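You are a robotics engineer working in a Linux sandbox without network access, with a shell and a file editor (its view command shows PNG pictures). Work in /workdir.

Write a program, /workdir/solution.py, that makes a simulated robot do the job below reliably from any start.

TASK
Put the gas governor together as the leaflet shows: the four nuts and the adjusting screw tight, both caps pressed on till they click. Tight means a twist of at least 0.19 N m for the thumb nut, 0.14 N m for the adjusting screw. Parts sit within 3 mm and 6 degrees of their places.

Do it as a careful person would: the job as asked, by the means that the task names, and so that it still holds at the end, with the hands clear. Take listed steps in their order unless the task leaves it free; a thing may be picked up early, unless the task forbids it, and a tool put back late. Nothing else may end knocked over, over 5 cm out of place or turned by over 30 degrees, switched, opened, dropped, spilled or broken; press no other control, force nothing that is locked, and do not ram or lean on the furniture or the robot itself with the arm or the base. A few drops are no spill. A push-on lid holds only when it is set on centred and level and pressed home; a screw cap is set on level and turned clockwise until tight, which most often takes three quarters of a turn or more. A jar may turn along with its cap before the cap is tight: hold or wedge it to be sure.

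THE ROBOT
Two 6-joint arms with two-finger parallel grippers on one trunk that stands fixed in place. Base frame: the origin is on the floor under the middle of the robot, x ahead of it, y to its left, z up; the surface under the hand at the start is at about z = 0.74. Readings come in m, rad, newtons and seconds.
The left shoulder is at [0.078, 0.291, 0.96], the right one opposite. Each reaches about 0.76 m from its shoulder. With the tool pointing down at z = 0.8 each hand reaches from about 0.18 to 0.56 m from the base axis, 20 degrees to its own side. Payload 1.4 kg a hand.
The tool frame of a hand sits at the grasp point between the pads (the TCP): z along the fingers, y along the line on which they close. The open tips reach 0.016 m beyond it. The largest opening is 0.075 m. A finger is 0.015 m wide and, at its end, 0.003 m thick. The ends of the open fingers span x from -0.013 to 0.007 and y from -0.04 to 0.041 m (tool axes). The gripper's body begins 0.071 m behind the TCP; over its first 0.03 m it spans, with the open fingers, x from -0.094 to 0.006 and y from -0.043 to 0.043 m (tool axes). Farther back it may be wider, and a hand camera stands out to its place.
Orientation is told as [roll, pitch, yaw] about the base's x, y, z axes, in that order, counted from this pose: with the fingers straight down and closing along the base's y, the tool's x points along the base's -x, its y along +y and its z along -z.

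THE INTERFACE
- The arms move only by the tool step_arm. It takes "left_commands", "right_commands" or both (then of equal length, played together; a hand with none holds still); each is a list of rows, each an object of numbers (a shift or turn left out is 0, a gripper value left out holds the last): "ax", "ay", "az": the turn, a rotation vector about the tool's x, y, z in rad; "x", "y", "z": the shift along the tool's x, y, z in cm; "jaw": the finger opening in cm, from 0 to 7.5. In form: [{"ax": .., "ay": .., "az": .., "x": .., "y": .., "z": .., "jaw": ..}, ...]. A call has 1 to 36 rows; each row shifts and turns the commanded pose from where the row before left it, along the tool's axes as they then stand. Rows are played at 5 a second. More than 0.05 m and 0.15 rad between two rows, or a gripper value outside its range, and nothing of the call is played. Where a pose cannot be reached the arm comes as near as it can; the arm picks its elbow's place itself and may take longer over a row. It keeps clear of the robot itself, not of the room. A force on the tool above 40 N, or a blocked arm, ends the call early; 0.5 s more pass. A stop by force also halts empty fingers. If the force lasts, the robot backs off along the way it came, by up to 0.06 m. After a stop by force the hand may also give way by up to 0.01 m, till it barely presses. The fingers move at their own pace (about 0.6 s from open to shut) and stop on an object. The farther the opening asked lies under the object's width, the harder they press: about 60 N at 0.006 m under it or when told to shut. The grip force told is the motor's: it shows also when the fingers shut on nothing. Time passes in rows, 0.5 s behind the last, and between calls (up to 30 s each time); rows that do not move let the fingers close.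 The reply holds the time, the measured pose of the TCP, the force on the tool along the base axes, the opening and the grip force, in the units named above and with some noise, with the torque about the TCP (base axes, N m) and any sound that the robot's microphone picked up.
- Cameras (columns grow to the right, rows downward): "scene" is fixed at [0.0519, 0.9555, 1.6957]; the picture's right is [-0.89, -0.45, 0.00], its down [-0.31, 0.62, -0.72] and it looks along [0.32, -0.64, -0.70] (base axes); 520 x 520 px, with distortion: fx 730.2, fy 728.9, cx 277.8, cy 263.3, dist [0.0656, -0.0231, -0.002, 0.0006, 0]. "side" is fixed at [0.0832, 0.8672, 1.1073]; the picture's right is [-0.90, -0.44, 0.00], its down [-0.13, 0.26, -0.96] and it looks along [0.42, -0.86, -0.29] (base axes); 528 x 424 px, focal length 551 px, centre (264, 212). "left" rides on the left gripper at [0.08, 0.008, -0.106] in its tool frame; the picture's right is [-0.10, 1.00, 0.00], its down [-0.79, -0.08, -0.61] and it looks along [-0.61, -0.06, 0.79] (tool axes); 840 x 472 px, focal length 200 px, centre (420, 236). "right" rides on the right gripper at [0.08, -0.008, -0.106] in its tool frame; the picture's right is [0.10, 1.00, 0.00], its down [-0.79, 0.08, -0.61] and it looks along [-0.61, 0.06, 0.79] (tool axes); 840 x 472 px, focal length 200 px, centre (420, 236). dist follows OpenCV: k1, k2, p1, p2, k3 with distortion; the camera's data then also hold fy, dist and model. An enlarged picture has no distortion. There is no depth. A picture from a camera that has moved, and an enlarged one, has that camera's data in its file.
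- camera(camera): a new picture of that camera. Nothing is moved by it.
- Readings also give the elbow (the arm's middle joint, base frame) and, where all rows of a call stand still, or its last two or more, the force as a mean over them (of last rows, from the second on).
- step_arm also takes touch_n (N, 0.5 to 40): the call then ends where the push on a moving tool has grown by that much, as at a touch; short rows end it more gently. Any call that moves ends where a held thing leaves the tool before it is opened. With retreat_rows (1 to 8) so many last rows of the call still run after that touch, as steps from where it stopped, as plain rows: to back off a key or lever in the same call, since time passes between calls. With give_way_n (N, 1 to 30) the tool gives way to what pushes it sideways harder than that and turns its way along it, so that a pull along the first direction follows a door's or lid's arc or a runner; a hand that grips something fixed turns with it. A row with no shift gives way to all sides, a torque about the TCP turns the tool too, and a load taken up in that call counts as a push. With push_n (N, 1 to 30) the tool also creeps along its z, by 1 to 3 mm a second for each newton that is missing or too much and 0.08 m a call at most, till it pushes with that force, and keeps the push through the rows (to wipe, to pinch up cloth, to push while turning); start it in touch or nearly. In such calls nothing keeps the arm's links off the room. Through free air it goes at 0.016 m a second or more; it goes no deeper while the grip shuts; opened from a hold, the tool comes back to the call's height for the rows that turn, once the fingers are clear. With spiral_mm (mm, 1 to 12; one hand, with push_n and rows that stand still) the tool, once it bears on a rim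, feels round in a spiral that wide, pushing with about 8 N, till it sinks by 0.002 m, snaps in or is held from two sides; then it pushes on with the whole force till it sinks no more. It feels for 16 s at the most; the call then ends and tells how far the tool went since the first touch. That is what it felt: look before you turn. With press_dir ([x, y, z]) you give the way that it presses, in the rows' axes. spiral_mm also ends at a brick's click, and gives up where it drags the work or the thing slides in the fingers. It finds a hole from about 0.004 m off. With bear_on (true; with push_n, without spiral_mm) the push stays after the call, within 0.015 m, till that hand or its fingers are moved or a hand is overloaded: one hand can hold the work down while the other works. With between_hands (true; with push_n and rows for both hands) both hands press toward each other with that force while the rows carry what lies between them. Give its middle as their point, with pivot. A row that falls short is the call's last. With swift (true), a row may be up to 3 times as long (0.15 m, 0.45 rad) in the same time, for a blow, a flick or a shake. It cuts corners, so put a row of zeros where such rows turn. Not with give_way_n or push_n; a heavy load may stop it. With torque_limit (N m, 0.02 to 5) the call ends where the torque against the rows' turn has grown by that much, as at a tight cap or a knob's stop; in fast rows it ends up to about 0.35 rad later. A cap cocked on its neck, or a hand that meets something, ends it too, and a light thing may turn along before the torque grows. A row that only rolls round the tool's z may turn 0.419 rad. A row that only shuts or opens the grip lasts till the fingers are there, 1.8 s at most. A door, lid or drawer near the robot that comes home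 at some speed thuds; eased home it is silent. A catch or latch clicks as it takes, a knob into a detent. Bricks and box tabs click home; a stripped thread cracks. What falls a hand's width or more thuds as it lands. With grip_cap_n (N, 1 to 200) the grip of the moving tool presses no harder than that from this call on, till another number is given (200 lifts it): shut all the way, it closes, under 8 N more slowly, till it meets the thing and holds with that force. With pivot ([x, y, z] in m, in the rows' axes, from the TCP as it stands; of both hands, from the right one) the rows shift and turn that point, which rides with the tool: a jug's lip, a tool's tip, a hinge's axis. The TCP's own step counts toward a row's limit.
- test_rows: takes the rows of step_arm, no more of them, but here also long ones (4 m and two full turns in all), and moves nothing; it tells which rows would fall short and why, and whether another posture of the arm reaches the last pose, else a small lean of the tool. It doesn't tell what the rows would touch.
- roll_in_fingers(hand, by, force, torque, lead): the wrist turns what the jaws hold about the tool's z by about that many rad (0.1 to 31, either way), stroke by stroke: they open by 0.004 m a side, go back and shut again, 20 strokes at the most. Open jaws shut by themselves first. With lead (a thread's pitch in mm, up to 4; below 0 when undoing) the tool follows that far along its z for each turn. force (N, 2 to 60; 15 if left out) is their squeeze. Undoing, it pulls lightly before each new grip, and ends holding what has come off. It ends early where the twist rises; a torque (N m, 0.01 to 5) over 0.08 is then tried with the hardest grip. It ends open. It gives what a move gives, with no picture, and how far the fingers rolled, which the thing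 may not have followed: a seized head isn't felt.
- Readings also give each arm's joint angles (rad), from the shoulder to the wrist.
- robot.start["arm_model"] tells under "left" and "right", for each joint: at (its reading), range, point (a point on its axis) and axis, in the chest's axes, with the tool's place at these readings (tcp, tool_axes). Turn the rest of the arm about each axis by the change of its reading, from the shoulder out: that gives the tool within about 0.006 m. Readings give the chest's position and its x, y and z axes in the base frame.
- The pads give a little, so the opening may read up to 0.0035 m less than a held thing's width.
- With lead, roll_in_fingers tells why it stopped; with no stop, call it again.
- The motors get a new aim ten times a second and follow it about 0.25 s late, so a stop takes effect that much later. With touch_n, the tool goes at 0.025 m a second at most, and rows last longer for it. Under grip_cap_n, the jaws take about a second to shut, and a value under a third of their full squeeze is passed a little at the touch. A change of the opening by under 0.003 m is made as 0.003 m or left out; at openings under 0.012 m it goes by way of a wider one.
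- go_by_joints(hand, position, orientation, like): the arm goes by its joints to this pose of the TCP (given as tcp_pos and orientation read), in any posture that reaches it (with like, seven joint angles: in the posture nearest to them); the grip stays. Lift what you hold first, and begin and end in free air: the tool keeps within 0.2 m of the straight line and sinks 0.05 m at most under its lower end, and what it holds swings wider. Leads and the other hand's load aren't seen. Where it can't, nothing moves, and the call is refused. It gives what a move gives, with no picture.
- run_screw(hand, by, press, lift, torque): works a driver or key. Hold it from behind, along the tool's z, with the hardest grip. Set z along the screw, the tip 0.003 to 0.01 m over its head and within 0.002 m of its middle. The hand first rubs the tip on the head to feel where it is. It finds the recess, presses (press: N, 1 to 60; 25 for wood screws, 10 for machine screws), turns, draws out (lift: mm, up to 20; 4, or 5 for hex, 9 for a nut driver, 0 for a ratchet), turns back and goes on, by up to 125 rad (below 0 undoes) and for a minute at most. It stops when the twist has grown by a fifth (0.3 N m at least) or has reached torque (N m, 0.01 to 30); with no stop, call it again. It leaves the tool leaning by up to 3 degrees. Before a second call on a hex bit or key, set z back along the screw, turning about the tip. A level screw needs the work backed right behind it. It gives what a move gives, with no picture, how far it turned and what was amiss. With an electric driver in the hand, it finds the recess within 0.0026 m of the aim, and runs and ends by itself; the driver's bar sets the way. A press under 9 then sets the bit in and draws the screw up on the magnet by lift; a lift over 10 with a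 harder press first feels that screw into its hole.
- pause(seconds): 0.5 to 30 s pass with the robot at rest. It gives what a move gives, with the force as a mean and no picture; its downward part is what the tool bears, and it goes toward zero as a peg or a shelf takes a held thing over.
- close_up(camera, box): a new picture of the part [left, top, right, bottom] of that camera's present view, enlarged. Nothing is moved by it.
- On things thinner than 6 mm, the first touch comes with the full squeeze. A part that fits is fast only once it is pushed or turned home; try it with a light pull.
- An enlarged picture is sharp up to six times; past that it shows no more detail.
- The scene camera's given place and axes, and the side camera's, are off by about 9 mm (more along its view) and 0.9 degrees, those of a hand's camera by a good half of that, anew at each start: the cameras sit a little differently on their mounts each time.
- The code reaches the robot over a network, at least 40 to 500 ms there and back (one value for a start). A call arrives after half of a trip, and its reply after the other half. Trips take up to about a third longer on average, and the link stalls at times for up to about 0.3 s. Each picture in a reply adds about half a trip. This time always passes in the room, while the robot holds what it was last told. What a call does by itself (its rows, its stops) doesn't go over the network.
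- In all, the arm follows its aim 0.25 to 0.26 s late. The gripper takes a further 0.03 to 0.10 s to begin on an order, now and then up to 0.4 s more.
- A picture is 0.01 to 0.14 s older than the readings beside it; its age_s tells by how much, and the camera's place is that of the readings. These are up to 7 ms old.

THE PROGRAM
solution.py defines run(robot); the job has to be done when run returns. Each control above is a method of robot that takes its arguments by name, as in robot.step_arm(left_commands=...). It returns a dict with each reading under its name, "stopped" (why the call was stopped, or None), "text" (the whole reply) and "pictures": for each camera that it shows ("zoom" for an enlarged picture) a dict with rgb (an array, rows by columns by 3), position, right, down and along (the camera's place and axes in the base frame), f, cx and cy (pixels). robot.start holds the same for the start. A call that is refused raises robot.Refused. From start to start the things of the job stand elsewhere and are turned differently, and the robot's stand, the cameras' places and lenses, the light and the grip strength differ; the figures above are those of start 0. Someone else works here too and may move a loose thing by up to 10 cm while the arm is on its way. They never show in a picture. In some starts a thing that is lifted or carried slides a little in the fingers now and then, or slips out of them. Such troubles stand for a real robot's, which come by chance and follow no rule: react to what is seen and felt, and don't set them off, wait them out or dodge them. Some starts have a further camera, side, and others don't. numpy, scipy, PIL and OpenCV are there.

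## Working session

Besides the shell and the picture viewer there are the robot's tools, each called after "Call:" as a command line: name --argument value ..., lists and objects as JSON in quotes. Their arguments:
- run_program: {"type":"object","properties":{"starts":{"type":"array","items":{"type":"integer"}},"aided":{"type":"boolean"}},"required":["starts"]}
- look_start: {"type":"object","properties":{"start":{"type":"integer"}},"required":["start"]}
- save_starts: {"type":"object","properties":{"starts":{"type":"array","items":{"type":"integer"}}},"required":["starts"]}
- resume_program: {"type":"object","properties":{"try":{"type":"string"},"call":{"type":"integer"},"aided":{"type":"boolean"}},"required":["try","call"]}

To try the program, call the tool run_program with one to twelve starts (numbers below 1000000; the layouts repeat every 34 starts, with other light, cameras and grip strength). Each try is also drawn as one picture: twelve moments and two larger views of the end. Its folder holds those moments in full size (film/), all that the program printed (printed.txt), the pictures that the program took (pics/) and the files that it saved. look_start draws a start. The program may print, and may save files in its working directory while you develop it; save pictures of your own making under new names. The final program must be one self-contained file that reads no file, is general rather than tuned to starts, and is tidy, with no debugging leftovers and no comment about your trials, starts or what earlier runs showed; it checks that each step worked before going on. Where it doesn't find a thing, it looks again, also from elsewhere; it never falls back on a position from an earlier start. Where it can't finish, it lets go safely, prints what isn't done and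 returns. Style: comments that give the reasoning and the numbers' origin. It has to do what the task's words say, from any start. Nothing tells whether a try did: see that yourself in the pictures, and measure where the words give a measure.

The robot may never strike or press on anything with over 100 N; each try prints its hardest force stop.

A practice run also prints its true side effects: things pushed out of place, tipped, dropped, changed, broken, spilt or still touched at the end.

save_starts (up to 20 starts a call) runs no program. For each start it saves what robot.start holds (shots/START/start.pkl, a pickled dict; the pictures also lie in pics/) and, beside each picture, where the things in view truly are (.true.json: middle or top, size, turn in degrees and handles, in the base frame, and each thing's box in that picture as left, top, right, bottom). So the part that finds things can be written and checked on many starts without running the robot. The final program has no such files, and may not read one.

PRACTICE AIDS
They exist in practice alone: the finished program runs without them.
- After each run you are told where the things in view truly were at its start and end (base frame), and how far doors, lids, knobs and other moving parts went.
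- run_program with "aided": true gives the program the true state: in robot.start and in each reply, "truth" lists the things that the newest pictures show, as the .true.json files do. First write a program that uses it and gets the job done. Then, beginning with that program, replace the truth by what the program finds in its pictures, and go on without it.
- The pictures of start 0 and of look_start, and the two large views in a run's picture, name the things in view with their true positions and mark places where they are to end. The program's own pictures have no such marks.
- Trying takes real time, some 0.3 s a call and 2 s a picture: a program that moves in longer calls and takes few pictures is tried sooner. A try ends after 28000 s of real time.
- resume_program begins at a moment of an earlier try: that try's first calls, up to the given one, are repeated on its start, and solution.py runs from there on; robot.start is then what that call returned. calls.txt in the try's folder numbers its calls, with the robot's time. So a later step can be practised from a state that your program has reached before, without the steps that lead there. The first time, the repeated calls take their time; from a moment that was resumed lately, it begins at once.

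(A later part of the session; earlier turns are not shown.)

```bash
cd /workdir; cat src/60_handling*
```

```text
# ---------------------------------------------------------------- picking up and setting down

class Lost(Trouble):
    """A thing is not where it was thought to be. Its pose is dropped, so that it is looked for."""

    def __init__(self, thing, how='is not where it was'):
        super().__init__(f'the {thing.name} {how}')
        thing.forget()


# For each part: its width where it is gripped, the height of the fingertips over its foot, and the
# squeeze (N). The tips stay just above any shoulder, and high enough to clear the governor.
HOLDS = {
    'body': (33.8, 27.0, 200), 'filter ring': (36.0, 19.0, 30), 'valve spindle': (8.0, 35.5, 40),
    'diaphragm': (26.8, 5.0, 3), 'spring': (24.0, 22.0, 25), 'spring button': (26.0, 5.5, 25),
    'cover': (36.0, 36.0, 200), 'thumb nut': (24.0, 4.0, 30), 'adjusting screw': (24.0, 13.5, 30),
    'dust cap': (43.0, 11.0, 25), 'test point cap': (15.0, 7.0, 25),
}
# Where along its axis a toppled part is gripped, and its width there.
WAISTS = {'filter ring': (17, 36.0), 'valve spindle': (21, 12.4), 'spring': (19, 24.0), 'spring button': (10, 26.0),
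          'thumb nut': (9.5, 24.0), 'adjusting screw': (19, 24.0), 'dust cap': (14, 43.0), 'test point cap': (10, 15.0)}
RUBBER = 'diaphragm'  # the whole of it narrows in a grip, by about 1 mm for each newton
BEAM = 172.0  # the beam that carries the arms ends just short of this x
TILTS = np.radians([0, 12, 22, 30, 37, 43, 48])  # beyond the last one the camera meets the bench
# Leaning back, the hand's slide meets it at 35 degrees. From the one limit to the other, the hand turns a
# toppled part so far that it falls the rest of the way.
RIGHTING = np.radians([46, -31])


class Grasp:
    """A way to hold a thing; `grip` is the thing's pose in the tool frame. The body is wider than the jaws
    open, so it is taken by the wall between its bore and a side, or the end of a port."""

    def __init__(self, arm, thing, heading, tilt, side=0):
        self.arm, self.thing, self.tilt = arm, thing, tilt
        self.width, tip, self.squeeze = HOLDS[thing.name]
        self.rise = thing.shape.height - tip + 14
        # The part's axis crosses the pads 5 mm behind their tips, whose lower corner is at `tip`.
        pads = 5 * math.cos(tilt) + 6 * abs(math.sin(tilt))
        spot = thing.pose @ [0, 0, tip + pads]
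        self.posture = Pose()  # how it is to be set down
        if thing.toppled:
            waist, self.width = WAISTS[thing.name]
            spot = thing.pose @ [0, 0, waist]
            spot[2] = max(spot[2], TABLE + 2.5 + pads)
            self.rise = thing.posts[:, 3].max() - spot[2] + pads + 14
        if side:
            # The inner finger's edges meet the bore 16.2 mm from its axis, if their middle is abreast of it.
            self.width += 23.9 * math.sin(heading - thing.pose.yaw) ** 2
            spot += about_z(heading) @ [8 * tilt - 4.5, side * (16.2 + self.width / 2), 0]
        axes = pointing_down(heading, tilt)
        self.grip = Pose(spot - axes @ [0, 0, Gripper.TIP - 5], axes).inv() @ thing.pose
        if thing.toppled:
            self.lay(tilt)
        self.opening = self.width + 12
        self.room = self.score = None

    def lay(self, tilt):
        """Plans to set the thing down as it lies in the fingers when the hand has this tilt."""
        held = Pose(R=pointing_down(0, tilt) @ self.grip.R)
        leaning = self.thing.shape.leaning(held.lean)
        self.posture = Pose(leaning.t, about_z(-held.azimuth) @ held.R)

    def pose(self, place=None):
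        """The tool's pose with the thing at a place, or else where it stands."""
        return (place or self.thing.pose) @ self.grip.inv()


class Handler:
    def __init__(self, robot):
        self.link = Link(robot)
        self.arms = [Arm(self.link, 'left'), Arm(self.link, 'right')]
        self.bench = Bench()
        self.reserved = []
        self.active = None  # the arm that is out over the bench

    # moving about

    def move(self, arm, pose, **options):
        if arm.held is self.bench.body:
            options.setdefault('stride', 12)  # it is near the arm's payload
        for _ in range(3):
            stopped = arm.line(pose, **options)['stopped']
            if not stopped:
                return
            self.feel(arm)
            if 'left the tool' not in stopped:  # a light grip may lose touch for a moment and yet hold
                break
        raise Trouble(f'the {arm.name} arm was stopped on its way')

    def feel(self, arm):
        """Checks by the jaws' opening that a held thing is still between them."""
        self.link.rest()
        grasp = arm.grasp
        if grasp and not -3 < grasp.width - arm.opening < max(3.5, 0.35 * grasp.width):
            arm.grasp = None
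            self.bench.things.append(grasp.thing)
            raise Lost(grasp.thing, 'is not in the fingers')

    def above(self, arm, pose):
        """The pose lifted until the fingers and their load clear everything on the bench."""
        lowest = (pose @ [0, 0, Gripper.TIP])[2] - 5
        if arm.grasp:
            load = pose @ arm.grasp.grip
            lowest = min(lowest, load.t[2] - arm.held.shape.radius * math.sin(load.lean))
            lowest -= 20 * arm.held.toppled  # room for the hand to swing
        return arm.drawn_in(pose.raised(max(0.0, self.bench.ceiling() - lowest)))

    def travel(self, arm, goal, opening=None):
        """Goes up, across and down, after getting the other arm out of the way. Empty jaws open meanwhile."""
        if self.active not in (None, arm):
            self.park(self.active)
        self.active, opening = arm, None if arm.grasp else opening
        for leg, pose in enumerate([self.above(arm, arm.pose), self.above(arm, goal), goal]):
            step = arm.pose.inv() @ pose
            if np.linalg.norm(step.t) > 4 or np.linalg.norm(rotvec(step.R)) > 0.03:
                self.move(arm, pose, opening=opening if leg else None)
        if opening is not None and abs(arm.opening - opening) > 2:
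            arm.jaws(opening)

    def park(self, arm):
        self.active = None
        self.travel(arm, self.above(arm, Pose([250, 430 * arm.side, 950], pointing_down(0.6 * arm.side))))
        self.active = None

    def room(self, arm, pose, opening, rise, things, bend=BEND):
        """The least room that the hand has at a pose and on its way there from above; negative if
        a joint comes within 2 degrees of its limit, or the elbow is bent by less than `bend`."""
        hover = pose.raised(rise)
        if min(arm.margin(pose), arm.margin(hover)) < 0.035 or min(arm.bend(pose), arm.bend(hover)) < bend:
            return -100.0
        hull = Gripper(opening).hull()
        points, top = pose @ hull, self.above(arm, hover)
        path = np.vstack([points, hover.moved((top.t - hover.t) / 2) @ hull, hover @ hull])
        rear = points[hull[:, 2] < -40]
        return min(clearance(path, things), rear[:, 2].min() - TABLE, points[:, 0].min() - BEAM,
                   self.bench.room(points))

    def grasps(self, thing, arms, tilts, things, bend=BEND):
        """All ways to take a thing that leave the hand 3 mm of room, the best first."""
        found = []
        for arm in arms:
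            bearing = arm.bearing(thing.pose.t)
            ways = [(bearing + turn, 0) for turn in np.radians(np.arange(-105, 106, 15))]
            if thing.name == 'body':
                ways = [(thing.pose.yaw + k * math.pi / 2, side) for k in range(4) for side in (1, -1)]
            elif math.sin(thing.pose.lean) > 0.7:
                ways = [(thing.pose.azimuth, 0), (thing.pose.azimuth + math.pi, 0)]
            for heading, side in ways:
                for tilt in tilts if arm.distance(thing.pose.t) < 740 else ():
                    grasp = Grasp(arm, thing, heading, tilt, side)
                    pose = grasp.pose()
                    grasp.room = self.room(arm, pose, grasp.opening, grasp.rise, things, bend)
                    if grasp.room > 3:
                        grasp.score = (min(grasp.room, 14) + 40 * min(arm.margin(pose), 0.12) - 12 * abs(tilt)
                                       + 25 * min(arm.bend(pose), 0.8) - 1.5 * abs(wrap(heading - bearing)))
                        if thing.name == RUBBER:  # narrowed along a side, it still spans the studs
                            grasp.score -= 12 * abs(wrap(heading - thing.pose.yaw, math.pi / 2))
                        found.append(grasp)
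        return sorted(found, key=lambda grasp: -grasp.score)

    def onward_grasps(self, thing, arms, things, bend=BEND):
        """The grasps that get on with the job: from straight above, or for a toppled thing those that right it."""
        if not thing.toppled:
            return self.grasps(thing, arms, TILTS[:1], things, bend)
        grasps = self.grasps(thing, arms, RIGHTING, things, bend)
        for grasp in grasps:
            grasp.lay(RIGHTING.sum() - grasp.tilt)
        return [grasp for grasp in grasps if grasp.posture.lean < thing.pose.lean - 1]

    # seeing; a right fit finds half of an outline or more, a wrong one under a third

    def observe(self, arm, thing, reach=20.0):
        """Measures a standing thing afresh, and returns how far it was off. Its height is left free, as
        the arm is a few mm off in that too. A poor fit is followed by a wider search."""
        shape, fits = thing.shape, []
        others = [(other.shape, other.pose) for other in self.bench.others(thing)]
        for reach, turn in ((reach, 0.05), (32, 0.4)):
            view = arm.look(thing.pose @ [0, 0, shape.height / 2], shape.size + reach / 2)
            fits.append(locate(view, shape, thing.pose, reach, shape.doubts(thing.pose, 5, 0.006), others,
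                               yaws=shape.yaws(turn, 0.05, thing.pose.lean), ranges=(0.975, 1, 1.025), level=True))
            log('observe', thing.name, fits[-1], fits[-1].pose.t - thing.pose.t, view, [(shape, fits[-1].pose, others)])  #DBG
            if fits[-1].support > 0.43:
                break
        fit, before = max(fits, key=lambda fit: fit.support), thing.pose
        if fit.support < 0.35:
            raise Lost(thing)
        # Any lean that the fit adds is the camera's. It is taken out about the upper part, where the hand works.
        upper = Pose([0, 0, 0.75 * shape.height])
        turn = about_z(rotvec(fit.pose.R @ before.R.T)[2])
        thing.pose = Pose(fit.pose @ upper.t, turn @ before.R) @ upper.inv()
        return np.linalg.norm(thing.pose.t - before.t)

    def glance(self, arm):
        """Before the hand goes down: a thing nearby that has left its place may now be in the way."""
        for thing in self.bench.vacated(Plan([arm.look()])):
            if np.linalg.norm(thing.pose.t[:2] - arm.pose.t[:2]) < 200:
                raise Lost(thing)

    def inspect(self, arm):
        """Measures how the held thing lies in the fingers, and returns whether it showed there. It may
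        have slid along the pads, or swung round the line on which they close."""
        self.feel(arm)
        grasp, shape = arm.grasp, arm.held.shape
        if arm.held.name == RUBBER:
            shape = shape.squashed(unit(grasp.grip.R[1] * [1, 1, 0]), min(1.0, (arm.opening + 0.2) / grasp.width))
        expected, pads = arm.pose @ grasp.grip, arm.pose @ Pose([0, 0, Gripper.TIP - 5])
        view = arm.look(expected @ [0, 0, shape.height / 2], shape.size + 5)
        view.blockers.pop()
        sigmas = [1.5, 1.5, 1.0, 0.03, 0.03, shape.yaw_doubt]
        fit = locate(view, shape, expected, 3, sigmas, yaws=shape.yaws(0.05))
        fit = refine(view, shape, fit.pose, sigmas, prior=expected, reach=1.0)
        if fit.support < 0.55:
            others = [locate(view, shape, pads @ Pose(R=rotation([0, swing, 0])) @ pads.inv() @ expected, 10,
                             [3, 3, 3, 0.08, 0.08, shape.yaw_doubt], yaws=shape.yaws(0.1),
                             ranges=(0.95, 0.975, 1, 1.025, 1.05), keep=1) for swing in np.arange(-4, 5) * 0.09]
            # The best of many tries always gains a little, so it has to gain more than that.
            fit = max([fit] + others, key=lambda other: other.support + 0.1 * (other is fit))
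        seen = arm.pose.inv() @ fit.pose
        log('inspect', arm.held.name, fit, np.r_[seen.t - grasp.grip.t, np.degrees(rotvec(seen.R @ grasp.grip.R.T))], view, [(shape, fit.pose)])  #DBG
        if fit.support > 0.35:
            grasp.grip = seen
        return fit.support > 0.35

    # taking and leaving

    def lower(self, arm, pose, force, stride=1.5):
        """Sinks slowly toward a pose until something bears `force`. Returns how far above it the tool ends.
        The joints' friction can pass for a touch, so one counts only if the next try gets no farther."""
        for _ in range(6):
            before = arm.pose.t[2]
            stopped = arm.line(pose, stride=stride, touch_n=force)['stopped']
            rd(arm, 'lower')  #DBG
            if arm.pose.t[2] < pose.t[2] + 1 or arm.pose.t[2] > before - (0.8 if stopped else 0.1):
                break
        return arm.pose.t[2] - pose.t[2]

    def pick(self, grasp):
        arm, thing = grasp.arm, grasp.thing
        self.travel(arm, self.above(arm, grasp.pose().raised(grasp.rise)), grasp.opening)
        self.glance(arm)
        self.move(arm, grasp.pose().raised(grasp.rise))
        if self.observe(arm, thing) > 12:
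            raise Trouble(f'the {thing.name} has moved')
        arm.settle(grasp.pose().raised(grasp.rise - 8), 0.8)
        if self.observe(arm, thing, 6) > 5:
            raise Trouble(f'the {thing.name} has moved')
        if self.lower(arm, grasp.pose(), 8, stride=4) > 3:
            self.move(arm, arm.pose.raised(grasp.rise))
            raise Lost(thing, 'or something near it stopped the fingers')
        arm.settle(grasp.pose(), 0.8, stride=4, touch_n=10)
        arm.jaws(0, grip_cap_n=grasp.squeeze)
        rd(arm, 'shut')  #DBG
        arm.grasp, grasp.grip = grasp, arm.pose.inv() @ thing.pose
        self.bench.things.remove(thing)
        self.move(arm, arm.pose.raised(12), stride=4)
        self.inspect(arm)

    def release(self, arm, gap=4.0):
        """Opens a little and draws the fingers straight up, clear of the thing."""
        grasp, arm.grasp = arm.grasp, None
        arm.jaws(max(grasp.width + 2 * gap, 15))
        self.move(arm, arm.drawn_in(arm.pose.raised(grasp.rise)), stride=8)

    def set_down(self, arm, place):
        grasp, thing = arm.grasp, arm.held
        self.travel(arm, self.above(arm, grasp.pose(place)))
        self.glance(arm)
        self.inspect(arm)
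        self.move(arm, grasp.pose(place).raised(14))
        arm.settle(grasp.pose(place).raised(8), 1.5)
        self.lower(arm, grasp.pose(place).raised(-12), 9 if thing is self.bench.body else 4)
        thing.pose = thing.settled(arm.pose @ grasp.grip)
        self.bench.things.append(thing)
        self.release(arm)
        self.observe(arm, thing)

    @contextmanager
    def keeping_free(self, stand_in):
        """Meanwhile nothing is set down where this thing would stand."""
        self.reserved.append(stand_in)
        try:
            yield
        finally:
            self.reserved.pop()

    def free_place(self, grasp, takers, strict):
        """Where a thing, held in this way, can be set down: best, or if `strict` only, where one of
        `takers` gets it from above, some 350 mm from its base. None if there is no place."""
        arm, thing = grasp.arm, grasp.thing
        heading = heading_of(grasp.pose(grasp.posture))
        least = 3 if thing.toppled else 7  # room for the hand, which has to come near the bench to right a thing
        things = self.bench.others(thing) + self.reserved
        posts = np.vstack([other.posts for other in things] + [np.zeros(4)])
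        spots = np.mgrid[245:640:15, -560:560:15].reshape(2, -1).T.astype(float)
        free = (np.linalg.norm(spots[:, None] - posts[:, :2], axis=2) - posts[:, 2]).min(1)
        free = np.minimum(free, self.bench.on_mat[Plan.cells(spots)]) - thing.shape.radius
        reach = np.min([abs(np.linalg.norm(spots - taker.base, axis=1) - 355) for taker in takers], 0)
        stretch = np.linalg.norm(spots - arm.base, axis=1) - 450
        cost = (4 * np.maximum(45 - free, 0) + 3 * np.maximum(reach - 70, 0) + 3 * np.maximum(stretch, 0)
                + 0.2 * np.linalg.norm(spots - thing.pose.t[:2], axis=1))
        good = (free > 16) & (stretch < 170) & (reach < (125 if strict else 250))
        for spot in spots[good][np.argsort(cost[good])][:250]:
            for turn in (0, 0.4, -0.4, 0.8, -0.8, 1.3, -1.3):
                place = standing(spot, arm.bearing(spot) + turn - heading) @ grasp.posture
                if self.room(arm, grasp.pose(place), grasp.width + 8, grasp.rise, things) > least:
                    # The place is only known to some mm, so the taker needs room to spare.
                    there = Thing(thing.name, thing.settled(place))
                    if not strict or any(way.room > least + 1 for way in
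                                         self.onward_grasps(there, takers, things, BEND + 0.15)):
                        return place
                    if not there.toppled:  # an upright one is as good or bad at any turn
                        break
        return None

    def shift(self, thing, takers, strict):
        """Brings a thing to a free place, with the hand tilted if need be. Returns whether there was a way."""
        return self.carry(self.grasps(thing, self.arms, TILTS, self.bench.others(thing), 0.0), takers, strict)

    def carry(self, grasps, takers, strict):
        """Uses the best of these grasps for which there is a free place."""
        for grasp in sorted({(grasp.arm, grasp.tilt): grasp for grasp in reversed(grasps)}.values(),
                            key=lambda grasp: -grasp.score):
            place = self.free_place(grasp, takers, strict)
            if place:
                say('shift', grasp.thing.name, grasp.thing.pose.t[:2], place.t[:2], round(math.degrees(grasp.thing.pose.lean)), round(math.degrees(place.lean)), grasp.arm.name, round(math.degrees(grasp.tilt)))  #DBG
                self.pick(grasp)
                self.set_down(grasp.arm, place)
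                return True
        return False

    def free(self, thing):
        """Moves a neighbour that keeps the hands from a thing. Returns whether there was one."""
        near = [other for other in self.bench.others(thing, self.bench.body)
                if np.linalg.norm(other.pose.t - thing.pose.t) < 160 + other.shape.radius]
        with self.keeping_free(Thing('cover', thing.pose)):
            return any(self.grasps(thing, self.arms, TILTS, self.bench.others(thing, other), 0.0)
                       and self.shift(other, self.arms, False) for other in near)

    def fetch(self, thing, takers):
        """Returns the one of `takers` that then holds the thing from straight above. A part that is
        stuck on the governor is first stood on the bench, where it comes to lie level."""
        for _ in range(7):
            arms = self.arms if thing.toppled else takers
            grasps = self.onward_grasps(thing, arms, self.bench.others(thing))
            if thing.toppled:
                if self.carry(grasps, arms, True) or self.carry(grasps, arms, False):
                    continue
            elif grasps and thing.pose.t[2] < TABLE + 20:
                self.pick(grasps[0])
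                return grasps[0].arm
            if not (self.shift(thing, arms, True) or self.shift(thing, arms, False) or self.free(thing)):
                break
        raise Trouble(f'the {thing.name} could not be brought within reach')

    def empty_hands(self):
        for arm in self.arms:
            if arm.grasp:
                self.set_down(arm, self.free_place(arm.grasp, [arm], False) or arm.held.pose)
```

```bash
cd /workdir; cat src/70_survey*
```

```text
# ---------------------------------------------------------------- finding the things

# Survey poses: the TCP's distance from the arm's base, its height, the tool's tilt, and bearings
# (outward is positive). The near ring sees the bench's front edge, the far one stays above the leaflet.
SCAN = [(280, 965, 0.0, (0.5, -0.15, -0.8)), (445, 1030, 0.35, (-0.75, -0.2, 0.35))]
# Calibration views of the body: the camera's distance from the arm's base, bearing, height and twist.
# They differ in every joint, so that the joints' errors can be told apart.
SIGHTS = [(210, 0, 1040, 0), (290, 0.35, 1000, 0.8), (290, -0.3, 990, -0.8), (230, -0.7, 1000, 0.8),
          (300, -0.7, 1010, -0.8), (280, -0.4, 980, 0), (330, 0.1, 1020, 0.3)]
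FREE = [40, 40, 40, 0.1, 0.1, 0.1]  # sigmas of a fit that leaves the whole pose open
QUARTERS = [Pose(R=about_z(k * math.pi / 2)) for k in range(4)]


def quarter_scores(view, shape, pose):
    """The body's block looks alike after each quarter turn. The ports' edges tell two of the four
    from the others, and the colour of the brass nipple (or its red cap) tells those two apart."""
    nipple = [[NIPPLE[0] + 2 * math.cos(a), 2 * math.sin(a), z] for a in range(6) for z in (47, 50, 53)]
    tones = view.tones
    warmth = tones[..., 1] - mat_tone(tones)[1]
    scores = []
    for turned in (pose @ quarter for quarter in QUARTERS):
        pixels = view.project(turned @ nipple)
        u, v = pixels[view.within(pixels)].astype(int).T
        shown = len(u) and view.unhidden(turned @ [[*NIPPLE, NIPPLE_TOP + 8]], [(shape, turned)] + view.blockers)[0]
        scores.append(refine(view, shape, turned, FREE).support + 0.2 * (warmth[v, u].mean() if shown else 0.1))
    return np.array(scores)


class Surveyor(Handler):
    def scan(self, swerve=0.0):
        """Takes each arm through the survey poses, and yields its views."""
        for arm in sorted(self.arms, key=lambda arm: arm is not self.active):
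            for distance, height, tilt, bearings in SCAN:
                for bearing in arm.side * (np.array(bearings) + swerve):
                    place = arm.base + distance * np.array([math.cos(bearing), math.sin(bearing)])
                    self.travel(arm, Pose([*place, height], pointing_down(bearing, tilt)), 75)
                    yield arm.look()

    def overviews(self):
        """The fixed camera sees the whole bench unless an arm is in its way; then the hands look round."""
        for swerve in (0, 0.25):
            for arm in self.arms:
                self.park(arm)
            picture = self.link.robot.camera(camera='scene')['pictures']['scene']
            yield View(picture, camera_of(picture))
            yield from self.scan(swerve)

    def spot_body(self, view):
        """Tries the body's outline all over the bench, in tiles small enough to keep its perspective."""
        half = 0.1 * (view.camera.t[2] - TABLE) + 15
        spots = np.mgrid[190 + half:740:2 * half, half - 600:600:2 * half].reshape(2, -1).T
        fits = [locate(view, self.bench.body.shape, standing(spot), half + 5, [30, 30, 5, 0.01, 0.01, 0.1],
                       yaws=np.radians(np.arange(0, 180, 7.5)), keep=1, level=True)
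                for spot in spots if view.within(view.project(standing(spot).t), -30)
                and np.linalg.norm(spot - view.camera.t[:2]) < 1.8 * (view.camera.t[2] - TABLE)]
        return max([fit for fit in fits if fit.shown > 200], key=lambda fit: fit.support, default=Fit(None, 0, 0))

    def calibrate_arm(self, arm, fixed):
        """Looks at the body from all round, and fits the arm's error to that. The first arm also settles
        where the body stands; for the second one that is `fixed`. Returns scores for its quarter turns."""
        body, sightings, scores = self.bench.body, {}, np.zeros(4)
        arm.error = 0 * arm.error
        for sight in SIGHTS * 2:  # one that fails is tried again when the others have narrowed the search
            distance, bearing, height, twist = sight
            place = arm.base + distance * np.array([math.cos(bearing), arm.side * math.sin(bearing)])
            middle = body.pose @ [0, 0, 30]
            pose = arm.drawn_in(arm.aimed(np.array([*place, height]), middle, twist))
            if sight in sightings or arm.margin(pose) < 0:
                continue
            self.travel(arm, pose, 75)
            doubt = (1.2, 0.8, 0.4)[min(len(sightings), 2)]
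            view = arm.look(middle, 75 + 55 * doubt)
            fit = Fit(None, 0.0, 0)
            for roll in (0, 0.07, -0.07):  # the picture may also be turned about the line of sight
                start = Pose(middle, rotation(roll * unit(middle - view.camera.t))) @ body.pose.moved(-middle)
                near = locate(view, body.shape, start, 70 * doubt, FREE, yaws=body.shape.yaws(0.2 * doubt),
                              ranges=1 + np.arange(-5, 6) * 0.03 * doubt, keep=3)
                fit = max(fit, refine(view, body.shape, near.pose, FREE, reach=3), key=lambda fit: fit.support)
                if fit.support > 0.62:
                    break
            log('calibrate', arm.name, fit, fit.pose.t - body.pose.t)  #DBG
            if fit.support > 0.5:
                before = arm.error
                sighting = arm.read, view.camera.inv() @ fit.pose
                pose, misfit = arm.calibrate([*sightings.values(), sighting], body.pose, fixed)
                if misfit.max() > 6:  # in units of the joints' play
                    arm.error = before
                    say('misfit', misfit)  #DBG
                    continue
                body.pose, sightings[sight] = pose, sighting
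                scores += quarter_scores(view, body.shape, fit.pose)
        if len(sightings) < 5:
            raise Lost(body)
        return scores

    def calibrate(self):
        """The readings are some degrees off; the body, being large and angular, shows by how much."""
        body = self.bench.body
        for arm in self.arms:
            self.park(arm)
            arm.calibrate_mount()
        for view in self.overviews():
            fit = self.spot_body(view)
            log('spot', 'body', fit, fit.pose and fit.pose.t)  #DBG
            # Other things on the bench match up to a third of the body's outline.
            for _ in range(2 if fit.support > 0.38 else 0):
                body.pose = standing(fit.pose.t, fit.pose.yaw)
                near, far = sorted(self.arms, key=lambda arm: arm.distance(body.pose.t))
                try:
                    scores = self.calibrate_arm(near, False) + self.calibrate_arm(far, True)
                except Lost:
                    picture = self.link.robot.camera(camera='scene')['pictures']['scene']
                    fit = self.spot_body(View(picture, camera_of(picture)))
                    continue
                say('quarters', scores)  #DBG
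                body.pose = body.pose @ QUARTERS[scores.argmax()]
                return
        raise Trouble('the body was not found')

    def face(self, spot, radius):
        """An arm whose camera has a near, steep and free view of a spot."""
        arm = self.active
        if arm:
            camera = arm.camera(arm.read, arm.error)
            around = spot + [[x, y, z] for x in (-radius, radius) for y in (-radius, radius) for z in (0, radius)]
            seen = camera.inv() @ around
            if (np.linalg.norm(spot[:2] - camera.t[:2]) < 190 and camera.t[2] < TABLE + 280
                    and np.all(abs(seen[:, :2]) < seen[:, 2:] * [1.3, 1.1]) and np.all(seen[:, 1] < -0.13 * seen[:, 2])):
                return arm
        arm = min(self.arms, key=lambda arm: arm.distance(spot))
        place = spot + 95 * unit([*(arm.base - spot[:2]), 0]) + (self.bench.ceiling() - TABLE + 168) * UP
        place[0] = max(place[0], BEAM + 60)
        pose = arm.drawn_in(arm.aimed(place, spot))
        self.travel(arm, arm.drawn_in(arm.aimed(pose @ arm.mount.t, spot)), 75)
        return arm

    def examine(self, spot, things, radius):
        """Tells which of these things, if any, stands at a spot. If it was missing, its pose is noted."""
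        arm = self.face(spot, radius)
        view = arm.look(spot + 0.4 * radius * UP, 1.4 * radius + 15)
        others = [(other.shape, other.pose) for other in self.bench.others()]
        found = []
        for thing in {thing.name: thing for thing in sorted(things, key=lambda thing: not thing.pose)}.values():
            shape = thing.shape
            for lean in [0.0] if thing.pose else thing.leans:
                pose = standing(spot) @ shape.leaning(lean)
                yaws = shape.yaws(math.pi if lean else min(shape.symmetry, math.pi) / 2, 0.08, lean)
                found.append((thing, locate(view, shape, pose, 0.4 * radius + 10, shape.doubts(pose, 7, 0.008), others,
                                            yaws, (0.96, 0.98, 1, 1.02, 1.04), 5 if lean else 2, level=True)))
                if len(thing.leans) > 1: say('  posture', thing.name, round(math.degrees(lean)), '%.2f/%d' % (found[-1][1].support, found[-1][1].shown))  #DBG
        thing, fit = max(found, key=lambda item: item[1].support * (item[1].shown > 35))
        log('examine', thing.name, fit, np.r_[fit.pose.t, sorted([item[1].support for item in found])[-2:]], view, [(thing.shape, fit.pose)])  #DBG
        if fit.support > 0.45 and fit.shown > 35 and not thing.pose:
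            turn = quarter_scores(view, thing.shape, fit.pose).argmax() if thing is self.bench.body else 0
            thing.pose = thing.settled(fit.pose) @ QUARTERS[turn]

    def survey(self, swerve=0.0):
        """Maps the bench, forgets things that have left their places, and looks for all that are missing."""
        plan = Plan(list(self.scan(swerve)))
        for thing in self.bench.vacated(plan):
            thing.forget()
        for large, disc, least, radius in ((True, 90, 4000, 75), (False, 30, 50, 25)):
            things = [thing for thing in self.bench.things if (thing.shape.radius > 40) == large]
            spots = [spot for spot in plan.islands(self.bench.others(), disc, least)
                     if spot[0] > BEAM and min(arm.distance(spot) for arm in self.arms) < 730]
            # Across the bench from the hand that is out; the next workplace begins at y = 570.
            for spot in sorted(spots, key=lambda spot: (abs(spot[1]) > 570, -spot[1] * self.active.side)):
                if not all(thing.pose for thing in things):
                    self.examine(spot, things, radius)
        self.bench.chart(plan, np.array([arm.base for arm in self.arms]))
```

```bash
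cd /workdir; cat src/80_assembly*
```

```text
# ---------------------------------------------------------------- putting it together

class Step:
    """A part and its place in the governor. Heights are those of its foot, in the body's frame: `entry`
    where it could first touch, `rest` where it is let go, `seat` where it ends."""

    def __init__(self, name, entry, rest, seat, at=(0, 0), turns=0, tips=None, twist=0.0):
        self.name, self.shape, self.width = name, SHAPES[name], HOLDS[name][0]
        self.entry, self.rest, self.seat, self.at = entry, rest, seat, at
        self.thread, self.twist = 2 * math.pi * turns, twist  # the turn till it seats, and the twist to end with
        self.tips = tips or rest + HOLDS[name][1]  # how low the fingertips get
        self.headings = 32 if name == RUBBER else 10 if turns else 2  # the hand's choice, 3 degrees apart
        self.placed = False
        self.turned = 0.0

    @property
    def height(self):
        """Where the placed part should be by now."""
        return np.interp(self.turned, [0, self.thread], [self.rest, self.seat]) if self.thread else self.seat


def leaflet():
    """The steps in the leaflet's order; the nuts go crosswise, so that the diaphragm is clamped evenly.
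    The twists are the task's plus 0.11 N m, twice the friction in the wrist's reading."""
    return [Step('filter ring', 38, 23, 12),  # the fingers do not fit into the bore; it drops the last bit
            Step('valve spindle', 45, 12, 12), Step('diaphragm', 70, 70, 46), Step('spring', 65.5, 60, 60),
            Step('spring button', 98, 93, 93), Step('cover', 108, 48, 48),
            *[Step('thumb nut', 70, 60, 54, STUDS[k], turns=6, tips=59.5, twist=0.30) for k in (0, 2, 1, 3)],
            Step('adjusting screw', 118.5, 113, 108, turns=3, tips=125.5, twist=0.25),
            Step('test point cap', 54, 46, 43, NIPPLE), Step('dust cap', 133, 114, 111)]


# The tightest fits leave 0.6 mm of play, and the pictures may be off by as much or twice that. These are
# the sideways aims of three rounds, each after a fresh look.
PECKS = [[(0, 0)] + [radius * about_z(start + k * 2 * math.pi / n)[:2, 0] for k in range(n)]
         for radius, start, n in ((0.8, 0, 5), (1.5, 0, 8), (1.1, 0.5, 7))]


def sides(swing):
    """The middle of a run of headings, and one to either side."""
    return [swing[k * len(swing) // 4] for k in (2, 1, 3)]


class Assembler(Surveyor):
    def __init__(self, robot):
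        super().__init__(robot)
        self.steps = leaflet()  # those still to do
        self.built = self.bench.body.shape  # the governor as the finished steps left it

    # where to work

    def hand_at(self, step, heading, tips, site=None):
        return Pose((site or self.bench.body.pose) @ [*step.at, tips + Gripper.TIP], pointing_down(heading))

    def hover(self, arm, step, heading):
        return arm.drawn_in(self.hand_at(step, heading, step.rest + step.shape.height + 14))

    def swing(self, arm, step, site=None):
        """The longest run of headings, clockwise, at which this hand has room for a step."""
        site = site or self.bench.body.pose
        # Off the middle, the hand's back has to miss the cover's tube.
        things = [Thing('cover', site.raised(48))] if any(step.at) else []
        longest = run = []
        for heading in arm.bearing(site.t) + np.radians(np.arange(126, -127, -3)):
            pose = self.hand_at(step, heading, step.tips, site)
            run = run + [heading] if self.room(arm, pose, step.width + 8, step.entry - step.rest + 10, things) > 3.5 else []
            longest = max(longest, run, key=len)
        return longest

    def workers(self, step):
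        """The arms that can do a step, each with its swing. A cramped one is left out if the other is not."""
        swings = {arm: self.swing(arm, step) for arm in self.arms}
        most = max(map(len, swings.values()))
        if most <= step.headings / 2:
            raise Trouble(f'no hand has room to fit the {step.name}')
        least = max(min(step.headings, most - 1), 0.4 * most if any(step.at) else 0)
        return {arm: swing for arm, swing in swings.items() if len(swing) > least}

    def suits(self, site, spare):
        """Whether all steps can be done there, with `spare` more headings than they should have."""
        return all(any(len(self.swing(arm, step, site)) > step.headings + spare for arm in self.arms)
                   for step in reversed(self.steps))

    def sites(self):
        """Likely poses for the governor, each with the things that stand in the way. Those that take
        the fewest things moved or passed from arm to arm come first."""
        body, bench = self.bench.body, self.bench
        parts = bench.others(body)
        places = np.array([part.pose.t[:2] for part in parts]).reshape(-1, 2)
        radii = np.array([part.shape.radius for part in parts])
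        found = []
        for spot in np.mgrid[300:460:12, -500:501:12].reshape(2, -1).T.astype(float):
            near = [arm for arm in self.arms if arm.distance(spot) < 435]
            if bench.on_mat[Plan.cells(spot)] < 85 or bench.unblocked[Plan.cells(spot)] < 165:
                continue
            far = np.all([np.linalg.norm(places - arm.base, axis=1) > 470 for arm in near], 0)
            # An arm cannot turn a nut that points straight at it. So a side faces the arm that works
            # alone, or the middle between the two; the nipple faces neither.
            facings = [arm.bearing(spot) for arm in near if 300 < arm.distance(spot) < 395] + [0.0] * (len(near) > 1)
            for yaw in [facing + k * math.pi / 2 for facing in facings for k in (0, 1, -1)]:
                posts = Thing('body', standing(spot, yaw)).posts
                if (standing(spot, yaw) @ np.insert(STUDS, 2, 0, 1))[:, 0].min() < BEAM + 95:
                    continue
                gaps = (np.linalg.norm(places[:, None] - posts[:, :2], axis=2) - posts[:, 2]).min(1) - radii
                cost = ((far | (gaps < 24)).sum() + np.clip(45 - gaps, 0, 21).sum() / 60
                        + np.linalg.norm(spot - body.pose.t[:2]) / 300)
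                found.append((cost, standing(spot, yaw), [part for part, gap in zip(parts, gaps) if gap < 24]))
        return [site[1:] for site in sorted(found, key=lambda site: site[0])]

    def arrange(self):
        """Takes one step toward a better site: moves a part out of its way, or else the body onto it.
        Returns whether there was any such step."""
        body = self.bench.body
        grasps = self.grasps(body, self.arms, TILTS, self.bench.others(body), 0.0)[:40]
        fast = set()  # parts for which no other place was found
        for site, in_the_way in self.sites():
            things = self.bench.others(body, *in_the_way)
            grasp = next((grasp for grasp in grasps if fast.isdisjoint(in_the_way)
                          and self.room(grasp.arm, grasp.pose(site), grasp.width + 8, grasp.rise, things) > 7), None)
            if grasp and self.suits(site, 4):
                say('site', site.t, round(math.degrees(site.yaw)), grasp.arm.name, round(math.degrees(grasp.tilt)), round(grasp.width), [t.name for t in in_the_way])  #DBG
                if not in_the_way:
                    self.pick(grasp)
                    self.set_down(grasp.arm, site)
                    return True
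                with self.keeping_free(Thing('body', site)):
                    if self.shift(in_the_way[0], [min(self.arms, key=lambda arm: arm.distance(site.t))], False):
                        return True
                fast.add(in_the_way[0])
        return self.shift(body, self.arms, True) or self.free(body)

    # setting parts in

    def note(self, step, placed):
        step.placed = placed
        self.bench.body.shape = self.built.plus(step.shape, (*step.at, step.height)) if placed else self.built

    def set_in(self, arm, step, heading):
        """Lowers the held part to where it rests in the governor, and lets go."""
        body, grasp = self.bench.body, arm.grasp

        def tool(height):
            yaw = heading - heading_of(grasp.grip.inv())
            if step.shape.symmetry:
                yaw += wrap(body.pose.yaw - yaw, step.shape.symmetry)
            return grasp.pose(Pose(body.pose @ [*step.at, height], about_z(yaw)))

        # A square part hides the governor, which is then measured from 110 mm to the side.
        aside = np.zeros(3)
        if step.shape.symmetry:
            aside = max((110 * side * tool(0).R[:, 1] for side in (1, -1)),
                        key=lambda shift: min(arm.margin(tool(step.entry + 8).moved(shift)), 0.1) + shift[0] / 5000)
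        for misses in PECKS:
            self.travel(arm, self.above(arm, tool(step.entry + 8).moved(aside)))
            self.inspect(arm)
            for _ in range(4):  # each fit is held back a little by the last height
                if self.observe(arm, body) < (1 if step.shape.symmetry else 5):
                    break
            self.travel(arm, tool(step.entry + 10))
            self.inspect(arm)
            if step.name == RUBBER:
                return self.lay_on_studs(arm, step, tool(step.rest))
            for _ in range(3):
                arm.settle(tool(step.entry + 7), 0.7)
                if step.shape.symmetry or self.observe(arm, body, 6) < 0.7:
                    break
            if self.peck(arm, step, tool(step.rest), misses):
                self.note(step, True)
                return self.release(arm, 3)
            self.move(arm, tool(step.entry + 10), stride=4)
        raise Trouble(f'the {step.name} does not go in')

    def sink(self, arm, pose):
        """Goes straight down toward a pose in calls of 2 mm, each of which makes up for the joints' sideways
        lag so far. Three that get nowhere mean a touch of about 5 N. Returns how high above it the tool ends."""
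        heights = [arm.pose.t[2] - pose.t[2]]
        while heights[-1] > 0.7 and (len(heights) < 5 or heights[-4] - heights[-1] > 1.5):
            arm.line(pose.raised(heights[-1] - 2), touch_n=5)
            heights.append(arm.pose.t[2] - pose.t[2])
            say('  sink', arm.pose.t - pose.t, arm.reading('wrist_force'), (arm.link.reply['stopped'] or '')[:0] + '!' * bool(arm.link.reply['stopped']))  #DBG
        return heights[-1]

    def peck(self, arm, step, goal, misses):
        """Tries to sink the held part to its rest, aiming off by each of `misses` in turn and lifting it
        in between. Heights are known to 3 mm; a part that is caught stays higher by the depth of its fit."""
        for miss in misses:
            aim = goal.moved([*miss, 0])
            arm.settle(aim.raised(arm.pose.t[2] - goal.t[2] + (4 if any(miss) else 0)))
            high = self.sink(arm, aim.raised(-2)) - 2
            say('ends', step.name, arm.pose.t - goal.t, np.array(miss))  #DBG
            self.feel(arm)
            if high < min(0.6 * (step.entry - step.rest), 6):
                return True
        return False

    def lay_on_studs(self, arm, step, pose):
        """Even the lightest grip narrows the diaphragm too much for the studs. So it is laid on their tips,
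        4 mm off, and then slid on."""
        heading = heading_of(pose)
        start = pose.moved(4 * about_z(heading)[:, 0])
        arm.settle(start.raised(4))
        self.feel(arm)
        self.sink(arm, start.raised(-1))
        part, arm.grasp = arm.held, None
        part.pose = self.bench.body.pose.raised(STUD_TOP)
        self.bench.things.append(part)
        # Let go all at once, it would still be narrow enough to tip.
        arm.play([arm.opening + 3.2] + [arm.read] * 4 + [step.width + 12])
        check(self, step)  #DBG
        for _ in range(4):
            self.move(arm, self.hand_at(step, heading_of(arm.pose), step.rest + 30), stride=8)
            arm.settle(self.hover(arm, step, heading), 1.5)
            self.observe(arm, self.bench.body, 6)
            fit = self.sight_square(arm, step, [Pose([0, 0, STUD_TOP])], 0.01)
            if fit.support < 0.45:
                break
            self.slide_on(arm, step, heading, fit.pose.t - self.bench.body.pose.t)
        self.bench.things.remove(part)
        self.note(step, True)

    def slide_on(self, arm, step, heading, offset):
        """The flat pads push the diaphragm's hub only the way they close. They first centre it sideways, and
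        after a quarter turn take it past the middle, where its four holes meet the studs together."""
        ahead, left, _ = about_z(heading).T
        along = offset @ ahead
        cage = self.hand_at(step, heading, step.rest + 8)
        # The rubber and the arm give by 1 mm before it slides.
        arm.settle(cage.moved(along * ahead - np.clip(offset @ left / 2, -1, 1) * left), stride=6)
        arm.play([step.width + 0.5, arm.read, step.width + 12], grip_cap_n=10)
        check(self, step)  #DBG
        cage = self.hand_at(step, heading - math.pi / 2, step.rest + 8)
        arm.settle(cage.moved(along * ahead), 0.8)
        arm.jaws(step.width + 3)
        arm.settle(cage.moved(-math.copysign(6, along) * ahead), 1.2, stride=1.2)
        arm.jaws(step.width + 12)
        check(self, step)  #DBG

    def press(self, arm, step, heading, force):
        """Pushes on the middle of a part's top with the shut fingertips. Returns how high over its seat
        that leaves it. The arm gives by up to 1 mm for each newton, so it is sent that much deeper."""
        top, deeper = step.shape.height, 2 + force
        arm.jaws(0, grip_cap_n=10)
        arm.settle(self.hand_at(step, heading, step.rest + top + 6), 0.7)
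        high = self.lower(arm, self.hand_at(step, heading, step.seat + top - deeper), force) - deeper
        say('pressed', step.name, force, round(high, 1))  #DBG
        self.move(arm, self.hover(arm, step, heading), stride=12)
        arm.jaws(step.width + 8)
        return high

    # checking

    def sight(self, arm, step):
        """The best fit of a placed part, at any height from its seat to where it enters."""
        body, shape = self.bench.body, step.shape
        self.observe(arm, body, 10)
        view = arm.look(body.pose @ [*step.at, step.seat + shape.height / 2], shape.size + 12)
        others = [(self.built, body.pose)]
        fits = [refine(view, shape, body.pose @ Pose([*step.at, height]), [0.8, 0.8, 3, 0.05, 0.05, 0.02], others,
                       reach=1.2) for height in np.arange(step.seat, step.entry + 2, 2.0)]
        fit = max(fits, key=lambda fit: fit.support * (fit.shown > 20))
        log('sight', step.name, fit, np.r_[(body.pose.inv() @ fit.pose).t, step.height, math.degrees(fit.pose.lean)], view, [(shape, fit.pose, others)])  #DBG
        return fit

    def sight_square(self, arm, step, poses, doubt):
        """The best fit of a square part near these poses in the body's frame; it may lean by `doubt` more."""
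        body, shape = self.bench.body, step.shape
        view = arm.look(body.pose @ [0, 0, STUD_TOP], shape.size + 15)
        sigmas = [4, 4, 40 * doubt, doubt, doubt, 0.1]
        fit = max((locate(view, shape, body.pose @ pose, 15, sigmas, yaws=shape.yaws(0.15), level=True)
                   for pose in poses), key=lambda fit: fit.support)
        log('caught', step.name, fit, np.r_[(body.pose.inv() @ fit.pose).t, math.degrees(fit.pose.lean)], view, [(shape, fit.pose)])  #DBG
        return fit

    def seated(self, step, pose):
        pose = self.bench.body.pose.inv() @ pose
        return pose.t[2] < step.height + 3.5 and pose.lean < 0.1

    def search_governor(self, step):
        """Looks from three sides for a missing part that may be caught on the governor, or even in its place."""
        arm, swing = max(self.workers(step).items(), key=lambda worker: len(worker[1]))
        # A square part lies on its seat, on the studs' tips, or on both: 24 mm over 88 mm is 0.27 rad.
        poses = [Pose([0, 0, step.seat]), Pose([0, 0, STUD_TOP])] + [
            Pose([0, 0, (step.seat + STUD_TOP) / 2], rotation(about_z(k * math.pi / 4) @ [0.27, 0, 0]))
            for k in range(8)]
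        fits = []
        for heading in sides(swing):
            self.travel(arm, self.above(arm, self.hand_at(step, heading, step.entry + step.shape.height + 14)), 75)
            fits.append(self.sight_square(arm, step, poses, 0.06) if step.shape.symmetry else self.sight(arm, step))
            if fits[-1].support > 0.55:
                break
        fit = max(fits, key=lambda fit: fit.support)
        if fit.support > 0.45:
            part = next(thing for thing in self.bench.missing() if thing.name == step.name)
            part.pose = fit.pose
            if self.seated(step, fit.pose):
                self.bench.things.remove(part)
                self.note(step, True)

    def misplaced(self, arm, step, swing):
        """Looks at a placed part, from up to three sides. Returns its pose if no picture shows it where
        it should be and one shows it higher; if it shows in none, what the fingers felt stands."""
        check(self, step)  #DBG
        wrong = None
        for heading in [None] + sides(swing)[1:]:
            if heading is not None:
                self.move(arm, self.hover(arm, step, heading))
            fit = self.sight(arm, step)
            if fit.support > 0.35:
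                if self.seated(step, fit.pose):
                    return None
                wrong = fit.pose
        return wrong

    def take_back(self, step, pose):
        """Makes a badly placed part a loose thing again, so that the step starts over. With no pose, it is
        looked for."""
        self.note(step, False)
        self.bench.things.append(Thing(step.name, pose))
        raise Trouble(f'the {step.name} does not sit right')

    # threads

    def turn(self, arm, rows, **options):
        reply = arm.play(rows, **options)
        if reply['stopped']:
            raise Trouble('the hand was stopped while it turned')
        return reply[f'{arm.name}_moment'][2]

    def reach_for(self, arm, step, heading):
        """Brings the open fingers round a nut or the screw, wherever the turning has left the governor."""
        self.note(step, True)
        self.observe(arm, self.bench.body, 6)
        if arm.settle(self.hand_at(step, heading, step.tips), 0.7, stride=6)['stopped']:
            raise Trouble(f'the fingers were stopped on their way to the {step.name}')

    def run_down(self, arm, step, swing):
        """Spins a nut or the screw down, as many turns as its thread is long. The grip is so light that
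        the pads slip before the governor does."""
        arm.jaws(step.width + 8, grip_cap_n=18)
        while step.turned < step.thread:
            self.reach_for(arm, step, swing[0])
            rows, start, turned = [], step.turned, step.turned
            while turned < min(step.thread, start + 12):
                angle = min(swing[0] - swing[-1], step.thread - turned + 0.1)
                path = [arm.as_read(self.hand_at(step, heading, step.tips))
                        for heading in np.linspace(swing[0], swing[0] - angle, math.ceil(angle / 0.4) + 1)]
                # The arm lags by a row, so each way ends with a row that stands still.
                stroke = [step.width - 2.5, *path[1:], path[-1], step.width + 8, *path[-2::-1], path[0]]
                if len(rows + stroke) > 36:
                    self.turn(arm, rows, swift=True)
                    rows, step.turned = [], turned
                rows += stroke
                turned += angle - 0.035  # less the wrist's play
            self.turn(arm, rows, swift=True)
            step.turned = turned

    def tighten(self, arm, step, swing):
        """Turns on in steps of 0.1 rad with the hardest grip until the wrist feels the twist, for a turn at
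        most. The hand aims 8 mm low, which presses the governor onto the mat so that it does not turn along."""
        headings = np.arange(swing[0], max(swing[-1], swing[0] - 1.6) - 0.01, -0.1)
        for _ in range(math.ceil(7 / (headings[0] - headings[-1]))):
            self.reach_for(arm, step, swing[0])
            arm.jaws(0, grip_cap_n=200)
            if abs(arm.opening - step.width) > 4:
                raise Trouble(f'the {step.name} is not between the fingers')
            path = [arm.as_read(self.hand_at(step, heading, step.tips - 8)) for heading in headings]
            self.turn(arm, [path[0]] * 4)
            twists = [0.0]
            for before, after in zip(path, path[1:]):
                twists.append(self.turn(arm, [after] * 4, origin=before))
                # The reading has 0.05 N m of noise, so the one before has to bear it out, unless it is far over.
                tight = twists[-1] > step.twist + (0 if twists[-2] > step.twist - 0.1 else 0.1)
                if tight:
                    break
            say('twists', np.array(twists))  #DBG
            arm.play([after.raised(8)] * 3, opening=step.width + 8, origin=after)
            if tight:
                return True
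        return False

    def screw_down(self, arm, step, swing):
        self.move(arm, self.hover(arm, step, swing[0]))
        try:
            self.run_down(arm, step, swing)
            check(self, step)  #DBG
            tight = self.tighten(arm, step, swing)
        finally:
            arm.jaws(step.width + 8)
        self.move(arm, self.hover(arm, step, heading_of(arm.pose)), stride=8)
        if not tight:
            step.turned = step.thread / 2
            raise Trouble(f'the {step.name} does not get tight')
        if self.misplaced(arm, step, swing):
            raise Trouble(f'the {step.name} jams before it is down')

    # the job

    def parts_for(self, step):
        return [thing for thing in self.bench.others() if thing.name == step.name]

    def ready(self, step):
        return bool(self.bench.body.pose and (step.placed or self.parts_for(step)))

    def do(self, step):
        swings = self.workers(step)
        if step.placed:
            arm = max(swings, key=lambda arm: len(swings[arm]))
        else:
            part = min(self.parts_for(step), key=lambda part: min(arm.distance(part.pose.t) for arm in swings))
            arm = self.fetch(part, list(swings))
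        swing = swings[arm]
        heading = sides(swing)[0]
        if step.placed:
            self.travel(arm, self.above(arm, self.hover(arm, step, heading)), step.width + 8)
            self.observe(arm, self.bench.body)
            self.move(arm, self.hover(arm, step, heading))
        else:
            self.link.heard = ''
            self.set_in(arm, step, heading + (math.pi / 4 if step.name == RUBBER else 0))
        if step.name == RUBBER:
            # Caught on the studs, its hub stays 11 mm high or more; without it, the spindle is 9.5 mm lower.
            high = self.press(arm, step, heading, 5)
            if not -4.5 < high < 5.5:
                self.take_back(step, None)
        if step.name.endswith('cap'):
            for force in (10, 16, 24):
                self.press(arm, step, heading, force)
                if 'snap' in self.link.heard:
                    break
            else:
                self.take_back(step, self.sight(arm, step).pose)
        wrong = not step.turned and self.misplaced(arm, step, swing)
        if wrong:
            self.take_back(step, wrong)
        if step.thread:
            self.screw_down(arm, step, swing)
        self.note(step, True)
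        self.built = self.bench.body.shape

    def assemble(self):
        """Works through the steps. After trouble it takes stock and tries again, five times for each step."""
        self.calibrate()
        troubles = 0
        while self.steps:
            step = self.steps[0]
            try:
                for swerve in (0, 0.2, -0.2) if troubles or not self.ready(step) else ():
                    if self.bench.missing():
                        self.survey(swerve)
                        check_survey(self)  #DBG
                    if self.bench.body.pose and not self.ready(step) and troubles:
                        self.search_governor(step)
                self.empty_hands()
                if not self.ready(step):
                    troubles = math.inf
                    raise Trouble('not found: ' + ', '.join(thing.name for thing in self.bench.missing()))
                dump(self)  #DBG
                # Only the bare body can be lifted.
                for _ in range(10 if self.bench.body.shape is SHAPES['body'] else 0):
                    if self.suits(self.bench.body.pose, 2) or not self.arrange():
                        break
                    dump(self)  #DBG
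                say('STEP', step.name, self.link.reply['time_s'])  #DBG
                self.do(step)
                self.steps, troubles = self.steps[1:], 0
            except Trouble as trouble:
                say('TROUBLE', trouble, self.link.reply['time_s'])  #DBG
                troubles += 1
                if troubles > 5:
                    raise

    def leave(self):
        """Stands whatever is still in the fingers on the bench, and takes both hands clear."""
        for _ in range(3):
            try:
                self.empty_hands()
                for arm in sorted(self.arms, key=lambda arm: arm is not self.active):
                    self.park(arm)
                return
            except Trouble as trouble:
                print(f'While clearing the hands: {trouble}.')


def run(robot):
    assembler = Assembler(robot)
    try:
        assembler.assemble()
    except Trouble as trouble:
        print(f'Stopped: {trouble}.')
    assembler.leave()
    left = ', '.join(step.name for step in assembler.steps)
    print(f'Not done: {left}.' if left else 'The governor is put together.')
```

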